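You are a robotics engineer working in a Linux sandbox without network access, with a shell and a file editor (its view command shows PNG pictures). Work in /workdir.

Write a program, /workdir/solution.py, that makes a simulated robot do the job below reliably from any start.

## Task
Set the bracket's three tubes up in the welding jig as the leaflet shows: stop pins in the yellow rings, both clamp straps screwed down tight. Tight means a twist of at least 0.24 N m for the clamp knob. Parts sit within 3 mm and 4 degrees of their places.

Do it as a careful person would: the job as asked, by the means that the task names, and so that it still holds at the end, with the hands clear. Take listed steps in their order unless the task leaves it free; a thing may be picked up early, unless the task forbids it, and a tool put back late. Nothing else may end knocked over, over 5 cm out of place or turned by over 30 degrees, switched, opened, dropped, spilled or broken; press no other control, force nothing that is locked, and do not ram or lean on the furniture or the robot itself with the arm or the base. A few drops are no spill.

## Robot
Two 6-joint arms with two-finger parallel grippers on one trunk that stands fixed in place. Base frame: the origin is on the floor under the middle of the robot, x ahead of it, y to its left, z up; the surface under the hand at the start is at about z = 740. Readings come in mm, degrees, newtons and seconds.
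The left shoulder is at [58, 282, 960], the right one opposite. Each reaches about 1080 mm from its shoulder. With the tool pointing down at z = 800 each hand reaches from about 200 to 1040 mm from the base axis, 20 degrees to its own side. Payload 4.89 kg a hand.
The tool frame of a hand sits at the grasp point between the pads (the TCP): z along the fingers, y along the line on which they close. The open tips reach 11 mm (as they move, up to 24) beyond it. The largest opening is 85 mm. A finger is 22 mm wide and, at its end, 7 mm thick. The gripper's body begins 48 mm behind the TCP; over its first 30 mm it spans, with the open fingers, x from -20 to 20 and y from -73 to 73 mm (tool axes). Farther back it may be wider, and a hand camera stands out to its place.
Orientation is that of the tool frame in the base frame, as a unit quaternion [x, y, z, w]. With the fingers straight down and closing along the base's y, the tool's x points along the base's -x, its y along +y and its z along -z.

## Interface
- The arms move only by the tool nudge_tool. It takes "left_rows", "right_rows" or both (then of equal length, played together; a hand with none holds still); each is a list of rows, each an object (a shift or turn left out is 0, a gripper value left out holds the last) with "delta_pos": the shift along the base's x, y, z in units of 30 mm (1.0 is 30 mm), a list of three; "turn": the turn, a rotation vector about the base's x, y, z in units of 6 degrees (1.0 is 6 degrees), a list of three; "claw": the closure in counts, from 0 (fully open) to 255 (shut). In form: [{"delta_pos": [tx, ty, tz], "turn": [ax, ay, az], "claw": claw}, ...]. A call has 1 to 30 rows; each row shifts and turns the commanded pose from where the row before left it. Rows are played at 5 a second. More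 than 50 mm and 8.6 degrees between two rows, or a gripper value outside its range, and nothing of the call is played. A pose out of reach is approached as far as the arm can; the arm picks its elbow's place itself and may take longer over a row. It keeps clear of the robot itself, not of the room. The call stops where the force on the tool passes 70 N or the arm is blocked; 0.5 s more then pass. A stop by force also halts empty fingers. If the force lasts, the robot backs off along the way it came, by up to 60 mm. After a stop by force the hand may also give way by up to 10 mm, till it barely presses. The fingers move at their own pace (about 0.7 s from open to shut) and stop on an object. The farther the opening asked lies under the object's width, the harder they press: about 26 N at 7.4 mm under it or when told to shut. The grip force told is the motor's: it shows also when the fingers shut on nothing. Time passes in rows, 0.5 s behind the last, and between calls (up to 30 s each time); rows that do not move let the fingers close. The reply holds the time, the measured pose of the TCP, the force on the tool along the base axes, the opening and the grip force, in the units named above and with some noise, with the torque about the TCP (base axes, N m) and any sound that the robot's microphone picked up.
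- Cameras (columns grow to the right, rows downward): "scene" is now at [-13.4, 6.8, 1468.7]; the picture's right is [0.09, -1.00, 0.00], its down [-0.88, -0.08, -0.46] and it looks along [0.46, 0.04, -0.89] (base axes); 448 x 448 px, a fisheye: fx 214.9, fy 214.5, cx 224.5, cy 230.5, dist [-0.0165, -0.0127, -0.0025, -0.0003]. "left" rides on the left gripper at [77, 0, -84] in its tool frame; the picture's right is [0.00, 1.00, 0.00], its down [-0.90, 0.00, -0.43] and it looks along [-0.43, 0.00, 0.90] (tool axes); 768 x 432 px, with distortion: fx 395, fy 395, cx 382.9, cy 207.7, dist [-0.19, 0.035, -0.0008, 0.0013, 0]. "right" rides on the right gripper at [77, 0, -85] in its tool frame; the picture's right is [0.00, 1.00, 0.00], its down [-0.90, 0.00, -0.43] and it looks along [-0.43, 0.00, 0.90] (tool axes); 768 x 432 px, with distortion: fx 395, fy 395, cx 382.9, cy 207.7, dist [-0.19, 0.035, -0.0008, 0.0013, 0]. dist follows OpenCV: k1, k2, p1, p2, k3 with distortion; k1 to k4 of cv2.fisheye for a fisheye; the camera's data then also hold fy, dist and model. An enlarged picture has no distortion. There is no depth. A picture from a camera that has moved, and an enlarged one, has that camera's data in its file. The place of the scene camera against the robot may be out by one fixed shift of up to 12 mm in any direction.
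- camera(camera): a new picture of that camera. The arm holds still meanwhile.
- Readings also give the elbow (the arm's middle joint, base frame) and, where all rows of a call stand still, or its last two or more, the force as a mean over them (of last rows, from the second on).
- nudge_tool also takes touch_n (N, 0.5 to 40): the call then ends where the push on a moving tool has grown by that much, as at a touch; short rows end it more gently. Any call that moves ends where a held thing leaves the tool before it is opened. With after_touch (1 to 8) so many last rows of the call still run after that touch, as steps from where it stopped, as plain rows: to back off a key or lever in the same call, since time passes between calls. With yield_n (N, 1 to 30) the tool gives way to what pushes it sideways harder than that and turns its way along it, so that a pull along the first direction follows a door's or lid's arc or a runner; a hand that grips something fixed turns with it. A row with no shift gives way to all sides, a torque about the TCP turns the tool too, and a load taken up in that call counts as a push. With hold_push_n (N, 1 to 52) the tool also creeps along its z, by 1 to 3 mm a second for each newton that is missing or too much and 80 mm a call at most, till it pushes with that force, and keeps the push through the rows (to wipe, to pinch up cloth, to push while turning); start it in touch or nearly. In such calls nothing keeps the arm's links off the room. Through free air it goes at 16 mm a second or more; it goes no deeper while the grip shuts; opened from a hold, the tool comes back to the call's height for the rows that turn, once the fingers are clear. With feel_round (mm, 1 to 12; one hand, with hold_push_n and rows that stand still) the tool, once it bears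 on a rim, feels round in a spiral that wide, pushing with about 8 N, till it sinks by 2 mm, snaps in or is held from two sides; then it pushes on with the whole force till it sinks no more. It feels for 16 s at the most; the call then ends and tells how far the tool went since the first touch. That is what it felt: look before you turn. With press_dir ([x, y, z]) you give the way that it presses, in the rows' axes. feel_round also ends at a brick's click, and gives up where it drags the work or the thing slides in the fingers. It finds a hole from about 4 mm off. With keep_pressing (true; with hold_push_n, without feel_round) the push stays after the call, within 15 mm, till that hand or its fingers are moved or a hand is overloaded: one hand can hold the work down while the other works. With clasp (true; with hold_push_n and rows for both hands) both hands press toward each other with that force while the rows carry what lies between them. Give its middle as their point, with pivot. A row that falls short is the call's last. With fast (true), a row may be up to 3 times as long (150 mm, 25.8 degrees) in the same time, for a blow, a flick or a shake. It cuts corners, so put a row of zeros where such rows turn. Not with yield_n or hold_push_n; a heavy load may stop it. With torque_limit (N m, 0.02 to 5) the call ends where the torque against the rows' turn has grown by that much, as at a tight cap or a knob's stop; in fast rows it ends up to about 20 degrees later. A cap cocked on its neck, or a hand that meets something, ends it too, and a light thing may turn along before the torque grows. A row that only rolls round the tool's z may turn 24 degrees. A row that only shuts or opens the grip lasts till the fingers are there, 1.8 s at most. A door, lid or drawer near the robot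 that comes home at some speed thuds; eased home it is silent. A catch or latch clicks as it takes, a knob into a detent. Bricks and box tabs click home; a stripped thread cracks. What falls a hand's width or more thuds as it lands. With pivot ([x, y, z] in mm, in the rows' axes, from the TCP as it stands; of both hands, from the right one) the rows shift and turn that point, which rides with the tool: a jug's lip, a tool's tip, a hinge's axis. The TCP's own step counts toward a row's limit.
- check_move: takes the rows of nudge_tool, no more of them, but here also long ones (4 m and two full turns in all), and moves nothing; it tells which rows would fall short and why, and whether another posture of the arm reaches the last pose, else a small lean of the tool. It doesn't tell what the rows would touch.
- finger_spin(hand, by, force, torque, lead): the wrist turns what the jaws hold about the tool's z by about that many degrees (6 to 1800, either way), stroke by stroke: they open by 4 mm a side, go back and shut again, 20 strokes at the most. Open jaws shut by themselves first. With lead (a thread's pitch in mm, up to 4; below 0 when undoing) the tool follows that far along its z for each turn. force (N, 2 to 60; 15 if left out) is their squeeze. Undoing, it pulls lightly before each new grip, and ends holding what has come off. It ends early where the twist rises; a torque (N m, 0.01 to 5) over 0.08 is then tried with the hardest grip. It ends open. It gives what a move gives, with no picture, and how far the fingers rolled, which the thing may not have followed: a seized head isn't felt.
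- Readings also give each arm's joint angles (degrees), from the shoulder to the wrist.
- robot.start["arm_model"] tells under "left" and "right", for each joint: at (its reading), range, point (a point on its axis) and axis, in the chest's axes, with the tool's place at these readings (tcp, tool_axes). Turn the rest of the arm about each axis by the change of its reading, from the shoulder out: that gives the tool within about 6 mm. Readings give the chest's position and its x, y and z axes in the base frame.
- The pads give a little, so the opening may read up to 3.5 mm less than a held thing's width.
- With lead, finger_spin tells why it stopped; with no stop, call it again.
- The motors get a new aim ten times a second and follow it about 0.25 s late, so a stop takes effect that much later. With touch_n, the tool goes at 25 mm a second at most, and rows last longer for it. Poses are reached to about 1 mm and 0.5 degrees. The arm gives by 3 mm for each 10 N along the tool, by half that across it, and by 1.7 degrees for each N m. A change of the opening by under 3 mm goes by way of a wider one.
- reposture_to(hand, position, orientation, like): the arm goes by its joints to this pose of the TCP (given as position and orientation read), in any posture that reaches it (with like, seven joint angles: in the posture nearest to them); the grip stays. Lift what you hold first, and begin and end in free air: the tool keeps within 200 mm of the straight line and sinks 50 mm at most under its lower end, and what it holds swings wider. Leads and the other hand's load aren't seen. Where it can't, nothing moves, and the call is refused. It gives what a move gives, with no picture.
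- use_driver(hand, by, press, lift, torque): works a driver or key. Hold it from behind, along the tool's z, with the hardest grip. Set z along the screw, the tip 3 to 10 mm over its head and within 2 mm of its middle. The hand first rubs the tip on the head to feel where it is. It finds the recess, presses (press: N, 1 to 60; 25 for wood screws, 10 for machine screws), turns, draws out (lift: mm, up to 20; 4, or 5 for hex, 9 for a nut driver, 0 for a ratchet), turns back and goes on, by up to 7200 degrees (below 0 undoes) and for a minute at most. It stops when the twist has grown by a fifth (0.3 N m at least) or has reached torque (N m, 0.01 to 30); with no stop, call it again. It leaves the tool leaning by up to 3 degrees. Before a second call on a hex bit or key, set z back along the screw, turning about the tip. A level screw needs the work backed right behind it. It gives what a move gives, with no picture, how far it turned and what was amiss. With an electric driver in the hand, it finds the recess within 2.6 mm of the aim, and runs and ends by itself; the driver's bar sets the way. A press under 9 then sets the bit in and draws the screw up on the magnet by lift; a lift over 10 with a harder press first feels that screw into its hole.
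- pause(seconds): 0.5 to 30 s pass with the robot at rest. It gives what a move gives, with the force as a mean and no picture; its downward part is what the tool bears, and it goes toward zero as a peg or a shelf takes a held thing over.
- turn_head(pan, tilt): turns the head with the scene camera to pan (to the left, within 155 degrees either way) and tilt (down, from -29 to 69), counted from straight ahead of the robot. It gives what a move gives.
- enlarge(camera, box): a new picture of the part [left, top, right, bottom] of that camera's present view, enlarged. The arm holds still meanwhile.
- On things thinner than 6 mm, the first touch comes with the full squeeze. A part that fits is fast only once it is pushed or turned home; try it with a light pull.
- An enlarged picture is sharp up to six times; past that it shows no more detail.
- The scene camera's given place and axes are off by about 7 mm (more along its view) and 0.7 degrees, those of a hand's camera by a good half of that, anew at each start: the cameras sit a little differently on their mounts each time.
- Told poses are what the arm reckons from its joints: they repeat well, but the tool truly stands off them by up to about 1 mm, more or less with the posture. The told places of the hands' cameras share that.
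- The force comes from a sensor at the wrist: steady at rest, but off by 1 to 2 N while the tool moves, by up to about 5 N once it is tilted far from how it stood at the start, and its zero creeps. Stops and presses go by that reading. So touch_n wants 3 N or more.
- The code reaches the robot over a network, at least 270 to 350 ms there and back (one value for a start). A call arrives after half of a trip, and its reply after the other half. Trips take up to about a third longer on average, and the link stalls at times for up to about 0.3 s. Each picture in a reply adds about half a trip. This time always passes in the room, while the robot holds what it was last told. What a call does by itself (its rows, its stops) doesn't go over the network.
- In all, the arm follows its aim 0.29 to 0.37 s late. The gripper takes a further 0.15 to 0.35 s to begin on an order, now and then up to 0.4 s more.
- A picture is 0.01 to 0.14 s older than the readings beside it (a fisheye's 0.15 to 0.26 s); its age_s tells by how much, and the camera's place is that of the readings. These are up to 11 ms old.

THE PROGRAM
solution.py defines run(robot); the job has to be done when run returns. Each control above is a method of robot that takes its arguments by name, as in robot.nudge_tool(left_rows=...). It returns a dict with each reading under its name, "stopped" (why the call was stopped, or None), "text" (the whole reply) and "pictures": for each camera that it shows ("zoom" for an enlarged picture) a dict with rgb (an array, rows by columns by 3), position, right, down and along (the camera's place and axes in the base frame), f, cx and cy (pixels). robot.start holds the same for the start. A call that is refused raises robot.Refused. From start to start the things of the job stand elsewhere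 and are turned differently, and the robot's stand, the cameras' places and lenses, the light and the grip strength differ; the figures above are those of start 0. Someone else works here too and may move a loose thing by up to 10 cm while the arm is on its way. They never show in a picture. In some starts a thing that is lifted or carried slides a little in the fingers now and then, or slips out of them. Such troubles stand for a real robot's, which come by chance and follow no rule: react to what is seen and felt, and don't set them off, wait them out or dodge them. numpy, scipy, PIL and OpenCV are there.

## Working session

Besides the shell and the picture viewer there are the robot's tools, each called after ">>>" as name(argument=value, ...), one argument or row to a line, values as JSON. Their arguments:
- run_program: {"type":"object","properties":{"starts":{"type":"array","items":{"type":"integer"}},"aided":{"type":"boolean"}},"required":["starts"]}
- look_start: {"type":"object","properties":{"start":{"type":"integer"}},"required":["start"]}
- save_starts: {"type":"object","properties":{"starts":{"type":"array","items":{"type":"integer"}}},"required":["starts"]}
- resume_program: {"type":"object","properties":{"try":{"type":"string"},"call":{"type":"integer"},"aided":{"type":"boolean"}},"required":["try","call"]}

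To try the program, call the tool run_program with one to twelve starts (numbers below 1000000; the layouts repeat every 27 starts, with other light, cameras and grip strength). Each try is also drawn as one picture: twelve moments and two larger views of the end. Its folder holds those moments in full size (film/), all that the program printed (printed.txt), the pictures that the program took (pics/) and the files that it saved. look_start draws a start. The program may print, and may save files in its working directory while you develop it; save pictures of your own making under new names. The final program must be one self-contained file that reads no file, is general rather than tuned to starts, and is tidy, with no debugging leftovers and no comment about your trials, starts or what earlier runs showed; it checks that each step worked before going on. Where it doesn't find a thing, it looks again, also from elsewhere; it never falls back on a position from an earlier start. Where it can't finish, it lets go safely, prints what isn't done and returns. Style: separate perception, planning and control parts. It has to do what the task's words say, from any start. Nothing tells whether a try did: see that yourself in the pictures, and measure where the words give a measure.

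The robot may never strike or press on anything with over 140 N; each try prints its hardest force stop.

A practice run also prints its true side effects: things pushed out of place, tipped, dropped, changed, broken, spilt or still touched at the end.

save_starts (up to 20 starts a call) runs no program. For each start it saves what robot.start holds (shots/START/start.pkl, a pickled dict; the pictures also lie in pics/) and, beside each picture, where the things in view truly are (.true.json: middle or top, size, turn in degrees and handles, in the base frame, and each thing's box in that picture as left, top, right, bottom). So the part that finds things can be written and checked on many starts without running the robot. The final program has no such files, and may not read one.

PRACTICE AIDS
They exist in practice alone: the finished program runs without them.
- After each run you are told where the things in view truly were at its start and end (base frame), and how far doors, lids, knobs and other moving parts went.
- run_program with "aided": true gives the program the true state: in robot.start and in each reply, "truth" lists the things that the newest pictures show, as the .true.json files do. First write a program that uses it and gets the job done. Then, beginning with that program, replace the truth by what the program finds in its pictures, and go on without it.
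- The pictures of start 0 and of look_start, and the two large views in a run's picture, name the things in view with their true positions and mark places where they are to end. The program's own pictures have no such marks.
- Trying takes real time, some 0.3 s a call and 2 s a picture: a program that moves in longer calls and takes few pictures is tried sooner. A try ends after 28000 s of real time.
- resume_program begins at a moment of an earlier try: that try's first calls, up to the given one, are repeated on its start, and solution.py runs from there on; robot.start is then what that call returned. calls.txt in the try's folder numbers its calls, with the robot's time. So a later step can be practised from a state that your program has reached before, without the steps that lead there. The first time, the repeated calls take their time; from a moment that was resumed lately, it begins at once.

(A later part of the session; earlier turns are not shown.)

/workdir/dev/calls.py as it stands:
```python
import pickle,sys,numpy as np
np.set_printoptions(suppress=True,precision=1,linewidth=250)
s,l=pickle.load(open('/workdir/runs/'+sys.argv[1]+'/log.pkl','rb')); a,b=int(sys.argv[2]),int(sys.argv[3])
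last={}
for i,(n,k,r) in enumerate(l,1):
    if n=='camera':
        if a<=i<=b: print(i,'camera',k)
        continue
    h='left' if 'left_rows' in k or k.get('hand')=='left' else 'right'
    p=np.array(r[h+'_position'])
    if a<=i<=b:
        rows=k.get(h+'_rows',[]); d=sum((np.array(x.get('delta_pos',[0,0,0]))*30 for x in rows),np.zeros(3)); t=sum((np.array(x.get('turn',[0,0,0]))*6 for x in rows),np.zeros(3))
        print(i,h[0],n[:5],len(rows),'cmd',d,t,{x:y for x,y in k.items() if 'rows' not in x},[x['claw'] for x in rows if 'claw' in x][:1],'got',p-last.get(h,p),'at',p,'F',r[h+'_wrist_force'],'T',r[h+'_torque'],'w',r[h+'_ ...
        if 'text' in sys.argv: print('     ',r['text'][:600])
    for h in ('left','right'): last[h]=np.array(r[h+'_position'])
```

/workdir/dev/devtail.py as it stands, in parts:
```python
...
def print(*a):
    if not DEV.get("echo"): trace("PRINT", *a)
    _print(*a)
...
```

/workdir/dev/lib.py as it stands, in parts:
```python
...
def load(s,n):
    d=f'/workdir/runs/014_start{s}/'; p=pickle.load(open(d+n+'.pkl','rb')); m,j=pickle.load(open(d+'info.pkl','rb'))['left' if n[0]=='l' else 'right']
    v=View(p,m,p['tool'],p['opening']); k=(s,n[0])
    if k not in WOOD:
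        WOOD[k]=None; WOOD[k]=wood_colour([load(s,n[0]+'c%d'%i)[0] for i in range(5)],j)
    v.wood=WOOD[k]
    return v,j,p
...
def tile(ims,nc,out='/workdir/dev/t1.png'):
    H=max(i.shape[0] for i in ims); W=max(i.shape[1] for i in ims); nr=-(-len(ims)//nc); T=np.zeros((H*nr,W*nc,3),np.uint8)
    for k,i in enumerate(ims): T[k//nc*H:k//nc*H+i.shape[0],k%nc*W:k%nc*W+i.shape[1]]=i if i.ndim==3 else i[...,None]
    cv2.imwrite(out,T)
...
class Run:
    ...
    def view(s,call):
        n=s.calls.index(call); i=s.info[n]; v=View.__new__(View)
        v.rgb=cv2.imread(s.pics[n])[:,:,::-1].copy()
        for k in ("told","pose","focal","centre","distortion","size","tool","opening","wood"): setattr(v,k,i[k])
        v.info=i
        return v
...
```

>>> run_program(
  starts=[27,28,29,46,38,50,39,35,31,37,51,52],
  aided=true,
)

```text
start 27: the program ran to its end; ended at 1445 s after 464 calls; force stops 0; side effects: none; picture: runs/024_start27/film.png
truly, at the start (base frame, mm): long leg tube middle [818.0, 164.0, 752.0], turned 160.0 degrees; short leg tube middle [1004.0, 315.0, 752.0], turned 9.0 degrees; mitred brace middle [885.0, 388.0, 752.0], turned 172.0 degrees; stop pin middle [1026.0, -366.0, 764.0], turned 26.0 degrees; stop pin middle [825.0, -236.0, 752.0], turned 20.0 degrees; stop pin middle [764.0, -228.0, 764.0], turned -41.0 degrees; clamp strap middle [808.0, -284.0, 758.0], turned -3.0 degrees; clamp strap middle [768.0, -383.0, 744.0], turned -20.0 degrees; clamp knob middle [692.0, -284.0, 752.0], turned 17.0 degrees; clamp knob middle [688.0, -113.0, 752.0], turned -60.0 degrees
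truly, at the end (base frame, mm): long leg tube middle [938.0, -63.0, 768.0], turned -90.0 degrees; short leg tube middle [838.0, 50.0, 768.0], turned 0.0 degrees; mitred brace middle [882.0, -7.0, 768.0], turned -45.0 degrees; stop pin middle [812.0, 75.0, 766.0], turned 56.0 degrees; stop pin middle [863.0, -25.0, 766.0], turned 35.0 degrees; stop pin middle [963.0, -125.0, 766.0], turned -31.0 degrees; clamp strap middle [900.0, -157.0, 785.0], turned 0.0 degrees; clamp strap middle [778.0, 12.0, 785.0], turned -90.0 degrees; clamp knob middle [900.0, -157.0, 801.0], turned 4.0 degrees; clamp knob middle [778.0, 12.0, 801.0], turned -79.0 degrees
The bracket is set up and both knobs are tight.

start 28: the program ran to its end; ended at 2372 s after 756 calls; force stops 0; side effects: none; picture: runs/024_start28/film.png
truly, at the start (base frame, mm): long leg tube middle [721.0, 145.0, 752.0], turned -5.0 degrees; short leg tube middle [939.0, 241.0, 752.0], turned 115.0 degrees; mitred brace middle [770.0, 368.0, 752.0], turned -166.0 degrees; stop pin middle [850.0, -249.0, 764.0], turned 18.0 degrees; stop pin middle [952.0, -203.0, 764.0], turned -112.0 degrees; stop pin middle [1020.0, -452.0, 764.0], turned -172.0 degrees; clamp strap middle [757.0, -278.0, 758.0], turned -9.0 degrees; clamp strap middle [764.0, -338.0, 758.0], turned 0.0 degrees; clamp knob middle [669.0, -89.0, 752.0], turned -129.0 degrees; clamp knob middle [645.0, -341.0, 752.0], turned 98.0 degrees
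truly, at the end (base frame, mm): long leg tube middle [888.0, -63.0, 768.0], turned 90.0 degrees; short leg tube middle [788.0, 47.0, 768.0], turned 0.0 degrees; mitred brace middle [770.0, 368.0, 752.0], turned -166.0 degrees; stop pin middle [763.0, 75.0, 766.0], turned 60.0 degrees; stop pin middle [913.0, -126.0, 766.0], turned -106.0 degrees; stop pin middle [1020.0, -452.0, 764.0], turned -172.0 degrees; clamp strap middle [757.0, -278.0, 758.0], turned -9.0 degrees; clamp strap middle [764.0, -338.0, 758.0], turned 0.0 degrees; clamp knob middle [669.0, -89.0, 752.0], turned -129.0 degrees; clamp knob middle [645.0, -341.0, 752.0], turned 98.0 degrees
Trouble: the short tube slipped out of the fingers.
Trouble: the short tube slipped out of the fingers.
Trouble: the short tube does not sit in its place.
Trouble: no short tube is to be seen.
Trouble: no short tube is to be seen.
Trouble: no short tube is to be seen.
Trouble: no short tube is to be seen.
Trouble: no short tube is to be seen.
Trouble: no short tube is to be seen.
Trouble: no short tube is to be seen.
Trouble: no short tube is to be seen.
Trouble: no short tube is to be seen.
Not done: short tube, brace, stop pin for the brace, strap on the long tube, strap on the short tube, knob on the long tube's strap, knob on the short tube's strap.

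start 29: the program ran to its end; ended at 1268 s after 416 calls; force stops 0; side effects: none; picture: runs/024_start29/film.png
truly, at the start (base frame, mm): long leg tube middle [745.0, 228.0, 752.0], turned 171.0 degrees; short leg tube middle [836.0, 324.0, 752.0], turned 24.0 degrees; mitred brace middle [743.0, 468.0, 752.0], turned 30.0 degrees; stop pin middle [1004.0, -224.0, 764.0], turned 132.0 degrees; stop pin middle [637.0, -282.0, 764.0], turned 36.0 degrees; stop pin middle [810.0, -375.0, 764.0], turned 40.0 degrees; clamp strap middle [758.0, -235.0, 758.0], turned 0.0 degrees; clamp strap middle [760.0, -294.0, 758.0], turned -10.0 degrees; clamp knob middle [654.0, -362.0, 752.0], turned 3.0 degrees; clamp knob middle [638.0, -88.0, 752.0], turned 100.0 degrees
truly, at the end (base frame, mm): long leg tube middle [888.0, -13.0, 768.0], turned 90.0 degrees; short leg tube middle [788.0, 100.0, 768.0], turned 0.0 degrees; mitred brace middle [831.0, 44.0, 768.0], turned -44.0 degrees; stop pin middle [813.0, 24.0, 766.0], turned 177.0 degrees; stop pin middle [763.0, 125.0, 766.0], turned 78.0 degrees; stop pin middle [914.0, -76.0, 766.0], turned 56.0 degrees; clamp strap middle [850.0, -106.0, 785.0], turned 0.0 degrees; clamp strap middle [728.0, 62.0, 785.0], turned 90.0 degrees; clamp knob middle [850.0, -107.0, 801.0], turned 5.0 degrees; clamp knob middle [728.0, 62.0, 801.0], turned 83.0 degrees
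The bracket is set up and both knobs are tight.

start 46: the program ran to its end; ended at 1366 s after 458 calls; force stops 0; side effects: none; picture: runs/024_start46/film.png
truly, at the start (base frame, mm): long leg tube middle [860.0, 202.0, 752.0], turned -14.0 degrees; short leg tube middle [842.0, 411.0, 752.0], turned 40.0 degrees; mitred brace middle [898.0, 276.0, 752.0], turned -177.0 degrees; stop pin middle [812.0, -369.0, 764.0], turned -116.0 degrees; stop pin middle [641.0, -230.0, 764.0], turned 180.0 degrees; stop pin middle [738.0, -351.0, 764.0], turned 156.0 degrees; clamp strap middle [751.0, -219.0, 758.0], turned 4.0 degrees; clamp strap middle [758.0, -293.0, 758.0], turned 8.0 degrees; clamp knob middle [862.0, -201.0, 752.0], turned 47.0 degrees; clamp knob middle [869.0, -481.0, 752.0], turned -125.0 degrees
truly, at the end (base frame, mm): long leg tube middle [888.0, -13.0, 768.0], turned -90.0 degrees; short leg tube middle [788.0, 100.0, 768.0], turned 0.0 degrees; mitred brace middle [832.0, 43.0, 768.0], turned -46.0 degrees; stop pin middle [763.0, 125.0, 766.0], turned -81.0 degrees; stop pin middle [913.0, -76.0, 766.0], turned -164.0 degrees; stop pin middle [813.0, 25.0, 766.0], turned -153.0 degrees; clamp strap middle [850.0, -107.0, 785.0], turned 0.0 degrees; clamp strap middle [728.0, 62.0, 785.0], turned 90.0 degrees; clamp knob middle [728.0, 62.0, 801.0], turned 39.0 degrees; clamp knob middle [850.0, -107.0, 801.0], turned -123.0 degrees
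Trouble: the brace slipped out of the fingers.
The bracket is set up and both knobs are tight.

start 38: the simulator could not run this start; take another

start 50: the program ran to its end; ended at 1399 s after 463 calls; force stops 0; side effects: none; picture: runs/024_start50/film.png
truly, at the start (base frame, mm): long leg tube middle [932.0, 203.0, 752.0], turned -7.0 degrees; short leg tube middle [951.0, 344.0, 752.0], turned -24.0 degrees; mitred brace middle [789.0, 324.0, 752.0], turned -72.0 degrees; stop pin middle [897.0, -398.0, 764.0], turned 65.0 degrees; stop pin middle [776.0, -511.0, 764.0], turned 15.0 degrees; stop pin middle [1040.0, -115.0, 764.0], turned 77.0 degrees; clamp strap middle [749.0, -284.0, 754.0], turned 12.0 degrees; clamp strap middle [807.0, -349.0, 758.0], turned -8.0 degrees; clamp knob middle [980.0, -488.0, 752.0], turned 166.0 degrees; clamp knob middle [904.0, -327.0, 752.0], turned 178.0 degrees
truly, at the end (base frame, mm): long leg tube middle [938.0, -63.0, 768.0], turned -90.0 degrees; short leg tube middle [838.0, 50.0, 768.0], turned 0.0 degrees; mitred brace middle [881.0, -7.0, 768.0], turned -45.0 degrees; stop pin middle [812.0, 75.0, 766.0], turned 101.0 degrees; stop pin middle [963.0, -126.0, 766.0], turned 45.0 degrees; stop pin middle [863.0, -25.0, 766.0], turned 127.0 degrees; clamp strap middle [778.0, 12.0, 785.0], turned 90.0 degrees; clamp strap middle [900.0, -157.0, 785.0], turned 0.0 degrees; clamp knob middle [778.0, 12.0, 801.0], turned 158.0 degrees; clamp knob middle [900.0, -157.0, 801.0], turned 161.0 degrees
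Trouble: the short tube has been moved.
Trouble: the short tube is no longer where it was.
The bracket is set up and both knobs are tight.

start 39: the simulator could not run this start; take another

start 35: the program ran to its end; ended at 1470 s after 522 calls; force stops 0; side effects: none; picture: runs/024_start35/film.png
truly, at the start (base frame, mm): long leg tube middle [819.0, 319.0, 752.0], turned -166.0 degrees; short leg tube middle [1017.0, 505.0, 752.0], turned 160.0 degrees; mitred brace middle [759.0, 414.0, 752.0], turned -164.0 degrees; stop pin middle [829.0, -279.0, 764.0], turned -72.0 degrees; stop pin middle [807.0, -347.0, 764.0], turned -18.0 degrees; stop pin middle [892.0, -276.0, 764.0], turned 53.0 degrees; clamp strap middle [812.0, -124.0, 758.0], turned -3.0 degrees; clamp strap middle [808.0, -195.0, 758.0], turned 0.0 degrees; clamp knob middle [714.0, -169.0, 752.0], turned -114.0 degrees; clamp knob middle [837.0, -72.0, 752.0], turned -101.0 degrees
truly, at the end (base frame, mm): long leg tube middle [938.0, 87.0, 768.0], turned 90.0 degrees; short leg tube middle [838.0, 200.0, 768.0], turned 180.0 degrees; mitred brace middle [881.0, 143.0, 768.0], turned -45.0 degrees; stop pin middle [963.0, 24.0, 766.0], turned -62.0 degrees; stop pin middle [863.0, 124.0, 766.0], turned 28.0 degrees; stop pin middle [813.0, 225.0, 766.0], turned 97.0 degrees; clamp strap middle [900.0, -7.0, 785.0], turned 0.0 degrees; clamp strap middle [779.0, 161.0, 785.0], turned 90.0 degrees; clamp knob middle [901.0, -7.0, 801.0], turned -140.0 degrees; clamp knob middle [778.0, 162.0, 801.0], turned 164.0 degrees
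The bracket is set up and both knobs are tight.

start 31: the simulator could not run this start; take another

start 37: the program ran to its end; ended at 1460 s after 481 calls; force stops 0; side effects: none; picture: runs/024_start37/film.png
truly, at the start (base frame, mm): long leg tube middle [835.0, 158.0, 752.0], turned 171.0 degrees; short leg tube middle [918.0, 375.0, 752.0], turned -36.0 degrees; mitred brace middle [836.0, 234.0, 752.0], turned -5.0 degrees; stop pin middle [873.0, -386.0, 764.0], turned 70.0 degrees; stop pin middle [737.0, -445.0, 764.0], turned -154.0 degrees; stop pin middle [672.0, -284.0, 764.0], turned 161.0 degrees; clamp strap middle [758.0, -285.0, 758.0], turned 0.0 degrees; clamp strap middle [762.0, -378.0, 752.0], turned 0.0 degrees; clamp knob middle [654.0, -486.0, 752.0], turned -116.0 degrees; clamp knob middle [767.0, -237.0, 752.0], turned 171.0 degrees
truly, at the end (base frame, mm): long leg tube middle [888.0, -63.0, 768.0], turned -90.0 degrees; short leg tube middle [788.0, 51.0, 768.0], turned 0.0 degrees; mitred brace middle [831.0, -6.0, 768.0], turned -44.0 degrees; stop pin middle [813.0, -25.0, 766.0], turned 121.0 degrees; stop pin middle [913.0, -125.0, 766.0], turned -130.0 degrees; stop pin middle [762.0, 76.0, 766.0], turned -169.0 degrees; clamp strap middle [851.0, -157.0, 785.0], turned 0.0 degrees; clamp strap middle [728.0, 13.0, 785.0], turned 90.0 degrees; clamp knob middle [851.0, -157.0, 801.0], turned -114.0 degrees; clamp knob middle [728.0, 13.0, 801.0], turned 162.0 degrees
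Trouble: the brace slipped out of the fingers.
The bracket is set up and both knobs are tight.

start 51: the program ran to its end; ended at 1423 s after 461 calls; force stops 0; side effects: none; picture: runs/024_start51/film.png
truly, at the start (base frame, mm): long leg tube middle [885.0, 184.0, 752.0], turned 179.0 degrees; short leg tube middle [810.0, 342.0, 752.0], turned -13.0 degrees; mitred brace middle [764.0, 261.0, 752.0], turned 13.0 degrees; stop pin middle [724.0, -270.0, 764.0], turned -7.0 degrees; stop pin middle [807.0, -427.0, 764.0], turned 122.0 degrees; stop pin middle [986.0, -227.0, 764.0], turned -118.0 degrees; clamp strap middle [808.0, -289.0, 758.0], turned -2.0 degrees; clamp strap middle [743.0, -377.0, 751.0], turned -6.0 degrees; clamp knob middle [747.0, -463.0, 752.0], turned 98.0 degrees; clamp knob middle [1115.0, -299.0, 752.0], turned -40.0 degrees
truly, at the end (base frame, mm): long leg tube middle [938.0, -63.0, 768.0], turned -90.0 degrees; short leg tube middle [838.0, 50.0, 768.0], turned 0.0 degrees; mitred brace middle [881.0, -7.0, 768.0], turned -45.0 degrees; stop pin middle [813.0, 75.0, 766.0], turned 15.0 degrees; stop pin middle [963.0, -125.0, 766.0], turned 153.0 degrees; stop pin middle [863.0, -25.0, 766.0], turned -80.0 degrees; clamp strap middle [900.0, -157.0, 785.0], turned 0.0 degrees; clamp strap middle [778.0, 13.0, 785.0], turned 90.0 degrees; clamp knob middle [901.0, -157.0, 801.0], turned 88.0 degrees; clamp knob middle [778.0, 13.0, 801.0], turned 28.0 degrees
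Trouble: the clamp strap slipped out of the fingers.
The bracket is set up and both knobs are tight.

start 52: the simulator could not run this start; take another
```

```bash
cd /workdir && df -h . | tail -1 && du -sh runs && ls runs | grep 024; python dev/sum.py 024 | cut -c1-220 | awk '!/search/' | head -120
```

```text
/dev/vda        252G  4.3G   77G   6% /
2.8G	runs
024_start27
024_start28
024_start29
024_start31
024_start35
024_start37
024_start38
024_start39
024_start46
024_start50
024_start51
024_start52
===== 024_start27
[127] placed [-0.6  2.1 -0.6] [-1.2 -0.3 -2.9]
[149] in hand True 0.91 [ 0.  -0.5 -0. ] [ 0.1 -0.2  0.1] jig [-0.5 -0.   0.1] TRUE-this [1.6 1.3 0.3] yaw -0 tilt 0
[180] in hand True 0.9 [-0.  -0.4 -0. ] [-0.1 -0.2  0.1] jig [-0.8  0.   0.5] TRUE-this [ 1.6  1.1 -0. ] yaw 0 tilt 0
[204] pick stop pin [ 826.3 -243.2  752. ] 0 right False 13.0 tilt 0 corr [ 0.1 -0.2 -0.1] 0.97 TRUE-this [0.9 0.9 0.7] yaw 0 tilt 90
[294] sits short tube True 0.95 [-1.8  0.8 -0.2] [-0.2 -0.2 -0.3] TRUE-this [0.4 1.2 0.5] yaw 0 tilt 0
[294] sits stop pin True 0.95 [ 0.4  0.9 -2.5] [-0.1  0.  -0.1] TRUE-this [0.6 1.3 0.5] yaw 0 tilt 0
   screw 2174:-0.18 0.28 0.38 0.48 Fmax 7
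   screw 2176:-0.15 0.08 0.18 0.24 0.30 0.31 0.42 0.49 Fmax 7
[463] sits stop pin True 0.97 [ 0.4  0.7 -3.1] [-0.1 -0.   0.1] TRUE-this [0.6 1.3 0.5] yaw 0 tilt 0
[464] PRINT The bracket is set up and both knobs are tight.
===== 024_start28
[78] in hand True 0.96 [ 0.2 -0.1 -2.6] [-0.  0.  0.] jig [ 0.2 -0.4  0.8] TRUE-this [-1.   0.3 -0.8] yaw 0 tilt 1
[129] close True 0.79 [  0.  109.5   0.  109.3] [-0.2 -0.1 -0.6]
[132] STOP stopped in row 8 (left hand): the held thing left the tool
[132] PRINT Trouble: the short tube slipped out of the fingers.
[151] STOP stopped in row 9 (left hand): the held thing left the tool
[151] PRINT Trouble: the short tube slipped out of the fingers.
[185] placed [-0.8 -1.6  3. ] [ 0.1  0.9 -2.3]
[192] sits short tube True 0.96 [-1.4 -2.3 -0.8] [-2.3 -0.4 -0.4] TRUE-this [-0.3 -2.1 -0.3] yaw -0 tilt 0
[196] sits short tube True 0.95 [-1.5 -2.5 -0.8] [-2.5 -0.6 -0.3] TRUE-this [-0.3 -2.1 -0.3] yaw -0 tilt 0
[196] PRINT Trouble: the short tube does not sit in its place.
[258] PRINT Trouble: no short tube is to be seen.
[320] PRINT Trouble: no short tube is to be seen.
[382] PRINT Trouble: no short tube is to be seen.
[444] PRINT Trouble: no short tube is to be seen.
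[506] PRINT Trouble: no short tube is to be seen.
[568] PRINT Trouble: no short tube is to be seen.
[630] PRINT Trouble: no short tube is to be seen.
[693] PRINT Trouble: no short tube is to be seen.
[755] PRINT Trouble: no short tube is to be seen.
[756] PRINT Not done: short tube, brace, stop pin for the brace, strap on the long tube, strap on the short tube, knob on the long tube's strap, knob on the short tube's strap.
===== 024_start29
[164] placed [-1.6  1.8  1.2] [ 1.3 -0.7  2.5]
[249] sits short tube True 0.93 [-2.   0.6  1.6] [-0.1 -0.1 -0.3] TRUE-this [0.3 0.7 0.2] yaw -0 tilt 0
[249] sits brace True 0.98 [-0.4 -0.3  3.4] [-0.6 -0.1  0.7] TRUE-this [-0.4  1.   0.2] yaw 1 tilt 0
[249] sits stop pin True 0.95 [ 0.1  0.1 -3. ] [-0.  -0.1  0. ] TRUE-this [ 0.2 -0.3  0.2] yaw 0 tilt 0
   screw 2177:-0.24 0.30 0.45 Fmax 8
   screw 2175:-0.17 0.20 0.27 0.28 0.34 0.45 Fmax 6
[415] sits short tube True 0.93 [-2.4  0.5  1.3] [-0.2 -0.2 -0.2] TRUE-this [0.3 0.7 0.2] yaw -0 tilt 0
[415] sits brace True 0.99 [-0.4 -0.4  2.7] [-0.4  0.1  0.6] TRUE-this [-0.4  1.   0.2] yaw 1 tilt 0
[416] PRINT The bracket is set up and both knobs are tight.
===== 024_start31Traceback (most recent call last):
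  File "/workdir/dev/sum.py", line 4, in <module>
    print('=====',d.split('/')[-1]); L=open(d+'/trace.txt').read().splitlines(); tq=[]; Fm=0
                                       ~~~~^^^^^^^^^^^^^^^^
FileNotFoundError: [Errno 2] No such file or directory: '/workdir/runs/024_start31/trace.txt'
```

```bash
cd /workdir && sed -n '/== short/,$p' runs/024_start28/trace.txt | cut -c1-330 | head -40
```

```text
[119] == short tube 296.5
[126] pick short tube [938.8 240.5 752.8] 0 left True 2.5 tilt 0 corr [ 0.3  0.9 -0.1] 0.96 TRUE-this [-0.1 -0.4 -0.3] yaw 0 tilt 0
[129] close True 0.79 [  0.  109.5   0.  109.3] [-0.2 -0.1 -0.6]
[132] STOP stopped in row 8 (left hand): the held thing left the tool; the commanded pose is now the measured one
[132] PRINT Trouble: the short tube slipped out of the fingers.
[135] == short tube 359.8
[145] pick short tube [931.5 235.5 752.8] 0 left True 2.2 tilt 0 corr [ 0.3  1.1 -0.2] 0.91 TRUE-this [ 0.2 -0.6 -0.1] yaw 0 tilt 90
[148] close True 0.93 [  0.  106.9   0.  106.8] [-0.1 -0.  -0.6]
[151] STOP stopped in row 9 (left hand): the held thing left the tool; the commanded pose is now the measured one
[151] PRINT Trouble: the short tube slipped out of the fingers.
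[154] == short tube 411.4
[167] pick short tube [959.6 252.  752.8] 0 left True 3.0 tilt 10 corr [ 0.6 -0.2 -0.1] 0.95 TRUE-this [-1.1  0.2 -0.2] yaw -0 tilt 0
[171] close True 0.87 [  0.  117.8   0.  117.8] [-0.4 -0.2 -0.5]
[175] in hand True 0.91 [ 0.  -0.2  0. ] [ 0.1 -0.5  0.4] jig [-0.4  0.4 -0.7] TRUE-this [0.7 0.1 0.2] yaw -1 tilt 0
[185] placed [-0.8 -1.6  3. ] [ 0.1  0.9 -2.3]
[192] sits short tube True 0.96 [-1.4 -2.3 -0.8] [-2.3 -0.4 -0.4] TRUE-this [-0.3 -2.1 -0.3] yaw -0 tilt 0
[196] sits short tube True 0.95 [-1.5 -2.5 -0.8] [-2.5 -0.6 -0.3] TRUE-this [-0.3 -2.1 -0.3] yaw -0 tilt 0
[196] PRINT Trouble: the short tube does not sit in its place.
[196] == short tube 525.0
[205] search [723.3 -50.9 756.3] [('p pin', [1020.0, -452.0, 772.0], 0), (' knob', [646.0, -342.0, 752.0], 0), (' knob', [669.0, -90.0, 752.0], 0), ('strap', [757.0, -279.0, 758.0], 0), ('strap', [764.0, -339.0, 758.0], 0), ('brace', [772.0, 367.0, 753.0], 0)]
[209] search [963.3 -50.8 756.3] [('p pin', [1020.0, -452.0, 772.0], 0), (' knob', [646.0, -342.0, 752.0], 0), (' knob', [670.0, -90.0, 752.0], 0), ('strap', [757.0, -279.0, 758.0], 0), ('strap', [764.0, -339.0, 758.0], 0), ('brace', [769.0, 367.0, 753.0], 0)]
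[215] search [723.3 329.1 756.3] [('p pin', [1020.0, -450.0, 772.0], 0), (' knob', [646.0, -340.0, 752.0], 0), (' knob', [670.0, -89.0, 752.0], 0), ('strap', [757.0, -276.0, 758.0], 0), ('strap', [764.0, -335.0, 758.0], 0), ('brace', [771.0, 367.0, 753.0], 0)]
[220] search [963.3 329.2 756.3] [('p pin', [1020.0, -450.0, 772.0], 0), (' knob', [646.0, -340.0, 752.0], 0), (' knob', [671.0, -88.0, 752.0], 0), ('strap', [758.0, -277.0, 758.0], 0), ('strap', [765.0, -337.0, 758.0], 0), ('brace', [772.0, 368.0, 753.0], 0)]
[226] search [ 723.3 -430.9  756.3] [('p pin', [1019.0, -453.0, 772.0], 0), (' knob', [644.0, -342.0, 752.0], 0), (' knob', [669.0, -90.0, 752.0], 0), ('strap', [757.0, -278.0, 758.0], 0), ('strap', [764.0, -339.0, 758.0], 0), ('brace', [772.0, 368.0, 753.0], 0)]
[231] search [ 963.3 -430.8  756.3] [('p pin', [1020.0, -452.0, 772.0], 0), (' knob', [644.0, -342.0, 752.0], 0), (' knob', [669.0, -90.0, 752.0], 0), ('strap', [756.0, -279.0, 760.0], 12), ('strap', [763.0, -339.0, 758.0], 0), ('brace', [770.0, 365.0, 753.0], 0)]
[235] search [723.3 -50.9 756.3] [('p pin', [1021.0, -453.0, 772.0], 0), (' knob', [645.0, -343.0, 752.0], 0), (' knob', [670.0, -90.0, 752.0], 0), ('strap', [757.0, -279.0, 758.0], 0), ('strap', [764.0, -339.0, 758.0], 0), ('brace', [771.0, 366.0, 753.0], 0)]
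[239] search [963.3 -50.8 756.3] [('p pin', [1021.0, -453.0, 772.0], 0), (' knob', [645.0, -343.0, 752.0], 0), (' knob', [669.0, -90.0, 752.0], 0), ('strap', [757.0, -279.0, 758.0], 0), ('strap', [764.0, -339.0, 758.0], 0), ('brace', [771.0, 366.0, 753.0], 0)]
[243] search [723.3 329.1 756.3] [('p pin', [1021.0, -453.0, 772.0], 0), (' knob', [645.0, -343.0, 752.0], 0), (' knob', [669.0, -90.0, 752.0], 0), ('strap', [757.0, -279.0, 758.0], 0), ('strap', [764.0, -339.0, 758.0], 0), ('brace', [771.0, 367.0, 753.0], 0)]
[248] search [963.3 329.2 756.3] [('p pin', [1021.0, -453.0, 772.0], 0), (' knob', [645.0, -343.0, 752.0], 0), (' knob', [670.0, -90.0, 752.0], 0), ('strap', [757.0, -279.0, 758.0], 0), ('strap', [764.0, -339.0, 758.0], 0), ('brace', [772.0, 368.0, 753.0], 0)]
[254] search [ 723.3 -430.9  756.3] [('p pin', [1018.0, -453.0, 772.0], 0), (' knob', [644.0, -342.0, 752.0], 0), (' knob', [668.0, -90.0, 752.0], 0), ('strap', [756.0, -279.0, 758.0], 0), ('strap', [762.0, -339.0, 758.0], 0), ('brace', [772.0, 368.0, 753.0], 0)]
[258] search [ 963.3 -430.8  756.3] [('p pin', [1020.0, -453.0, 772.0], 0), (' knob', [644.0, -342.0, 752.0], 0), (' knob', [668.0, -90.0, 752.0], 0), ('strap', [756.0, -279.0, 758.0], 0), ('strap', [763.0, -339.0, 758.0], 0), ('brace', [772.0, 368.0, 753.0], 0)]
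[258] PRINT Trouble: no short tube is to be seen.
[258] == short tube 760.0
[267] search [723.3 -50.9 756.3] [('p pin', [1021.0, -454.0, 772.0], 0), (' knob', [645.0, -343.0, 752.0], 0), (' knob', [669.0, -90.0, 752.0], 0), ('strap', [757.0, -279.0, 758.0], 0), ('strap', [764.0, -339.0, 758.0], 0), ('brace', [772.0, 367.0, 753.0], 0)]
[271] search [963.3 -50.8 756.3] [('p pin', [1020.0, -453.0, 772.0], 0), (' knob', [645.0, -343.0, 752.0], 0), (' knob', [669.0, -90.0, 752.0], 0), ('strap', [757.0, -279.0, 758.0], 0), ('strap', [764.0, -339.0, 758.0], 0), ('brace', [772.0, 367.0, 753.0], 0)]
[275] search [723.3 329.1 756.3] [('p pin', [1020.0, -453.0, 772.0], 0), (' knob', [645.0, -343.0, 752.0], 0), (' knob', [670.0, -90.0, 752.0], 0), ('strap', [757.0, -279.0, 758.0], 0), ('strap', [764.0, -339.0, 758.0], 0), ('brace', [770.0, 368.0, 753.0], 0)]
[283] search [963.3 329.2 756.3] [('p pin', [1020.0, -453.0, 772.0], 0), (' knob', [647.0, -339.0, 752.0], 0), (' knob', [671.0, -88.0, 752.0], 0), ('strap', [758.0, -277.0, 758.0], 0), ('strap', [765.0, -336.0, 758.0], 0), ('brace', [771.0, 368.0, 753.0], 0)]
[288] search [ 723.3 -430.9  756.3] [('p pin', [1019.0, -453.0, 772.0], 0), (' knob', [644.0, -342.0, 752.0], 0), (' knob', [669.0, -90.0, 752.0], 0), ('strap', [757.0, -278.0, 758.0], 0), ('strap', [763.0, -339.0, 758.0], 0), ('brace', [771.0, 368.0, 753.0], 0)]
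[293] search [ 963.3 -430.8  756.3] [('p pin', [1020.0, -453.0, 772.0], 0), (' knob', [644.0, -342.0, 752.0], 0), (' knob', [669.0, -90.0, 752.0], 0), ('strap', [756.0, -279.0, 758.0], 0), ('strap', [763.0, -339.0, 758.0], 0), ('brace', [770.0, 365.0, 753.0], 0)]
[297] search [723.3 -50.9 756.3] [('p pin', [1021.0, -453.0, 772.0], 0), (' knob', [645.0, -343.0, 752.0], 0), (' knob', [670.0, -90.0, 752.0], 0), ('strap', [757.0, -279.0, 758.0], 0), ('strap', [764.0, -339.0, 758.0], 0), ('brace', [771.0, 366.0, 753.0], 0)]
```

```bash
cd /workdir && for s in 31 38 39 52; do echo == $s; ls -la runs/024_start$s | head; tail -3 runs/024_start$s/calls.txt 2>/dev/null | cut -c1-200; cat runs/024_start$s/printed.txt 2>/dev/null | tail -3; done; ls -la --time-style=full-iso runs/024_start*/film.png; python dev/calls.py 024_start28 175 188 | cut -c1-260
```

```text
== 31
total 128
drwxr-xr-x  4 agent agent   4096 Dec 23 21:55 .
drwxr-xr-x 69 agent agent   4096 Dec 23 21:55 ..
drwxr-xr-x  2 agent agent  16384 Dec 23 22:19 .link
drwxr-xr-x  2 agent agent   4096 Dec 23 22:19 pics
-rw-r--r--  1 agent agent      0 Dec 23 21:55 printed.txt
-rw-r--r--  1 agent agent 100524 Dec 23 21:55 solution.py
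== 38
total 124
drwxr-xr-x  4 agent agent   4096 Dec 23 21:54 .
drwxr-xr-x 69 agent agent   4096 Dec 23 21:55 ..
drwxr-xr-x  2 agent agent  12288 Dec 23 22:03 .link
drwxr-xr-x  2 agent agent   4096 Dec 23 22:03 pics
-rw-r--r--  1 agent agent      0 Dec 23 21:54 printed.txt
-rw-r--r--  1 agent agent 100524 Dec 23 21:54 solution.py
== 39
total 128
drwxr-xr-x  4 agent agent   4096 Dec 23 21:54 .
drwxr-xr-x 69 agent agent   4096 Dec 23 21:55 ..
drwxr-xr-x  2 agent agent  12288 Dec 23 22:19 .link
drwxr-xr-x  2 agent agent   4096 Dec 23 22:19 pics
-rw-r--r--  1 agent agent     49 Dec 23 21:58 printed.txt
-rw-r--r--  1 agent agent 100524 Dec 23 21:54 solution.py
Trouble: the stop pin is no longer where it was.
== 52
total 132
drwxr-xr-x  4 agent agent   4096 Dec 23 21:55 .
drwxr-xr-x 69 agent agent   4096 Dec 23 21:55 ..
drwxr-xr-x  2 agent agent  16384 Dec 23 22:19 .link
drwxr-xr-x  2 agent agent   4096 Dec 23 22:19 pics
-rw-r--r--  1 agent agent    118 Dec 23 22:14 printed.txt
-rw-r--r--  1 agent agent 100524 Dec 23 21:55 solution.py
Trouble: the fingers met something on their way to the short tube.
Trouble: the short tube is no longer where it was.
-rw-r--r-- 1 agent agent 1037725 1970-01-01 00:00:00.000000000 +0000 runs/024_start27/film.png
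-rw-r--r-- 1 agent agent 1034621 1970-01-01 00:00:00.000000000 +0000 runs/024_start28/film.png
-rw-r--r-- 1 agent agent 1049754 1970-01-01 00:00:00.000000000 +0000 runs/024_start29/film.png
-rw-r--r-- 1 agent agent 1026923 1970-01-01 00:00:00.000000000 +0000 runs/024_start35/film.png
-rw-r--r-- 1 agent agent 1067235 1970-01-01 00:00:00.000000000 +0000 runs/024_start37/film.png
-rw-r--r-- 1 agent agent 1054760 1970-01-01 00:00:00.000000000 +0000 runs/024_start46/film.png
-rw-r--r-- 1 agent agent 1004005 1970-01-01 00:00:00.000000000 +0000 runs/024_start50/film.png
-rw-r--r-- 1 agent agent 1036860 1970-01-01 00:00:00.000000000 +0000 runs/024_start51/film.png
175 camera {'camera': 'left'}
176 l nudge 2 cmd [-0.1  1.5 -1.1] [ 0.3  0.7 -0.6] {} [] got [ 0.   1.  -1.4] at [784.8  43.2 862.8] F [0.6, 1.2, -2.6] T [-0.22, 0.07, 0.02] w 24.8 j6 16.9 
177 l nudge 2 cmd [ -0.1   0.5 -38.4] [-0.2  0.1 -0. ] {} [] got [ -0.3   1.2 -38.5] at [784.5  44.4 824.3] F [1.8, 1.0, -2.5] T [-0.19, 0.24, -0.01] w 24.8 j6 16.8 
178 l nudge 22 cmd [  0.   0. -52.] [0. 0. 0.] {'touch_n': 6.0} [] got [  1.1  -0.7 -38.9] at [785.6  43.7 785.4] F [1.0, 0.8, -2.1] T [-0.15, 0.08, 0.0] w 24.8 j6 16.8 row 17 (left hand): the force on the tool changed
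179 l nudge 2 cmd [-0.8  0.   0.6] [-0.1 -0.  -0.1] {} [] got [-1.5  0.1  0.4] at [784.1  43.8 785.8] F [0.4, 1.0, -1.1] T [-0.17, 0.01, 0.03] w 24.8 j6 16.8 
180 l nudge 15 cmd [-0.7 20.  -0.2] [0.1 0.  0.1] {'touch_n': 7.0} [] got [0.3 3.9 1.6] at [784.4  47.7 787.4] F [2.4, -1.5, -2.0] T [-0.19, 0.2, 0.03] w 24.8 j6 16.6 row 7 (left hand): the force on the tool changed 
181 l nudge 2 cmd [-0.  -0.8  0. ] [ 0.  -0.  -0.1] {} [] got [ 0.  -0.8 -1.6] at [784.4  46.9 785.8] F [1.8, -1.7, -2.5] T [-0.18, 0.14, 0.02] w 24.8 j6 16.6 
182 l nudge 2 cmd [-0.  -0.   1.6] [ 0.  -0.  -0.1] {} [] got [-0.3 -0.1  1.2] at [784.1  46.8 787. ] F [1.3, 0.2, -2.9] T [-0.19, 0.11, 0.01] w 24.8 j6 16.6 
183 l nudge 19 cmd [26.3 -0.1 -0.4] [0.1 0.1 0. ] {'touch_n': 7.0} [] got [11.6 -0.1 -0.1] at [795.7  46.7 786.9] F [0.1, 1.2, -2.6] T [-0.21, 0.08, 0.02] w 24.8 j6 16.0 row 12 (left hand): the force on the tool changed
184 l nudge 8 cmd [ 7.  7. -0.] [-0.  0. -0.] {'touch_n': 10.0} [] got [0.2 1.9 0.4] at [795.9  48.6 787.3] F [-0.2, 1.6, -2.8] T [-0.18, 0.19, 0.06] w 24.8 j6 15.7 row 6 (left hand): the force on the tool changed 
185 l nudge 2 cmd [ 0.  0. -2.] [ 0. -0.  0.] {'touch_n': 4.0} [] got [ 0.  -0.5  0. ] at [795.9  48.1 787.3] F [0.1, 0.9, -2.3] T [-0.18, 0.07, 0.01] w 24.8 j6 15.9 row 2 (left hand): the force on the tool changed 
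186 l nudge 1 cmd [0. 0. 0.] [0. 0. 0.] {} [154] got [1.1 0.  0. ] at [797.   48.1 787.3] F [0.9, 1.3, -0.3] T [-0.22, 0.14, 0.01] w 33.1 j6 15.8 
187 l nudge 7 cmd [ 5.8  0.1 24.5] [-0.  -0.  -0.1] {'touch_n': 10.0} [] got [ 5.1  0.  24.5] at [802.1  48.1 811.8] F [1.1, 0.9, -0.6] T [-0.17, 0.19, 0.0] w 33.1 j6 15.7 
188 l nudge 2 cmd [ 6.   0.  29.4] [0.  0.  0.1] {} [] got [ 6.4  0.  29.3] at [808.5  48.1 841.1] F [1.2, 0.9, -0.1] T [-0.15, 0.19, -0.01] w 33.1 j6 15.6 
```

```bash
cd /workdir && python - <<'E'
exec(open('/workdir/dev/lib.py').read())
R=Run('024_start28'); print([c for c in R.calls if 165<c<200])
ims=[R.view(c).rgb[:,:,::-1] for c in [175]+[c for c in R.calls if 186<c<=196][:3]]
tile(ims,2)
st,log=pickle.load(open('runs/024_start28/log.pkl','rb'))
for i in range(175,190):
    o=log[i-1][2]
    for t in o.get('truth',[]):
        if 'short' in t['name']: print(i,t)
E
```

```text
[167, 171, 175, 190, 192, 194, 196, 198]
175 {'name': 'short leg tube', 'centre': [777.0, 42.0, 848.0], 'size': [175.0, 25.0, 25.0], 'yaw': 0.0, 'tilt': 0, 'foot_top_z': [835.0, 861.0]}
176 {'name': 'short leg tube', 'centre': [777.0, 43.0, 846.0], 'size': [175.0, 25.0, 25.0], 'yaw': 0.0, 'tilt': 0, 'foot_top_z': [833.0, 859.0]}
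177 {'name': 'short leg tube', 'centre': [777.0, 44.0, 808.0], 'size': [175.0, 25.0, 25.0], 'yaw': 0.0, 'tilt': 1, 'foot_top_z': [794.0, 822.0]}
178 {'name': 'short leg tube', 'centre': [777.0, 44.0, 769.0], 'size': [175.0, 25.0, 25.0], 'yaw': 0.0, 'tilt': 0, 'foot_top_z': [756.0, 782.0]}
179 {'name': 'short leg tube', 'centre': [776.0, 44.0, 769.0], 'size': [175.0, 25.0, 25.0], 'yaw': 0.0, 'tilt': 0, 'foot_top_z': [756.0, 782.0]}
180 {'name': 'short leg tube', 'centre': [776.0, 48.0, 771.0], 'size': [175.0, 25.0, 25.0], 'yaw': 0.0, 'tilt': 0, 'foot_top_z': [758.0, 784.0]}
181 {'name': 'short leg tube', 'centre': [776.0, 47.0, 769.0], 'size': [175.0, 25.0, 25.0], 'yaw': 0.0, 'tilt': 0, 'foot_top_z': [756.0, 783.0]}
182 {'name': 'short leg tube', 'centre': [776.0, 47.0, 771.0], 'size': [175.0, 25.0, 25.0], 'yaw': 0.0, 'tilt': 0, 'foot_top_z': [757.0, 784.0]}
183 {'name': 'short leg tube', 'centre': [788.0, 47.0, 770.0], 'size': [175.0, 25.0, 25.0], 'yaw': 0.0, 'tilt': 0, 'foot_top_z': [757.0, 784.0]}
184 {'name': 'short leg tube', 'centre': [788.0, 48.0, 771.0], 'size': [175.0, 25.0, 25.0], 'yaw': -1.0, 'tilt': 1, 'foot_top_z': [757.0, 785.0]}
185 {'name': 'short leg tube', 'centre': [788.0, 48.0, 771.0], 'size': [175.0, 25.0, 25.0], 'yaw': 0.0, 'tilt': 1, 'foot_top_z': [758.0, 784.0]}
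186 {'name': 'short leg tube', 'centre': [788.0, 47.0, 768.0], 'size': [175.0, 25.0, 25.0], 'yaw': 0.0, 'tilt': 0, 'foot_top_z': [756.0, 781.0]}
187 {'name': 'short leg tube', 'centre': [788.0, 47.0, 768.0], 'size': [175.0, 25.0, 25.0], 'yaw': 0.0, 'tilt': 0, 'foot_top_z': [756.0, 781.0]}
188 {'name': 'short leg tube', 'centre': [788.0, 47.0, 768.0], 'size': [175.0, 25.0, 25.0], 'yaw': 0.0, 'tilt': 0, 'foot_top_z': [756.0, 781.0]}
189 {'name': 'short leg tube', 'centre': [788.0, 47.0, 768.0], 'size': [175.0, 25.0, 25.0], 'yaw': 0.0, 'tilt': 0, 'foot_top_z': [756.0, 781.0]}
```

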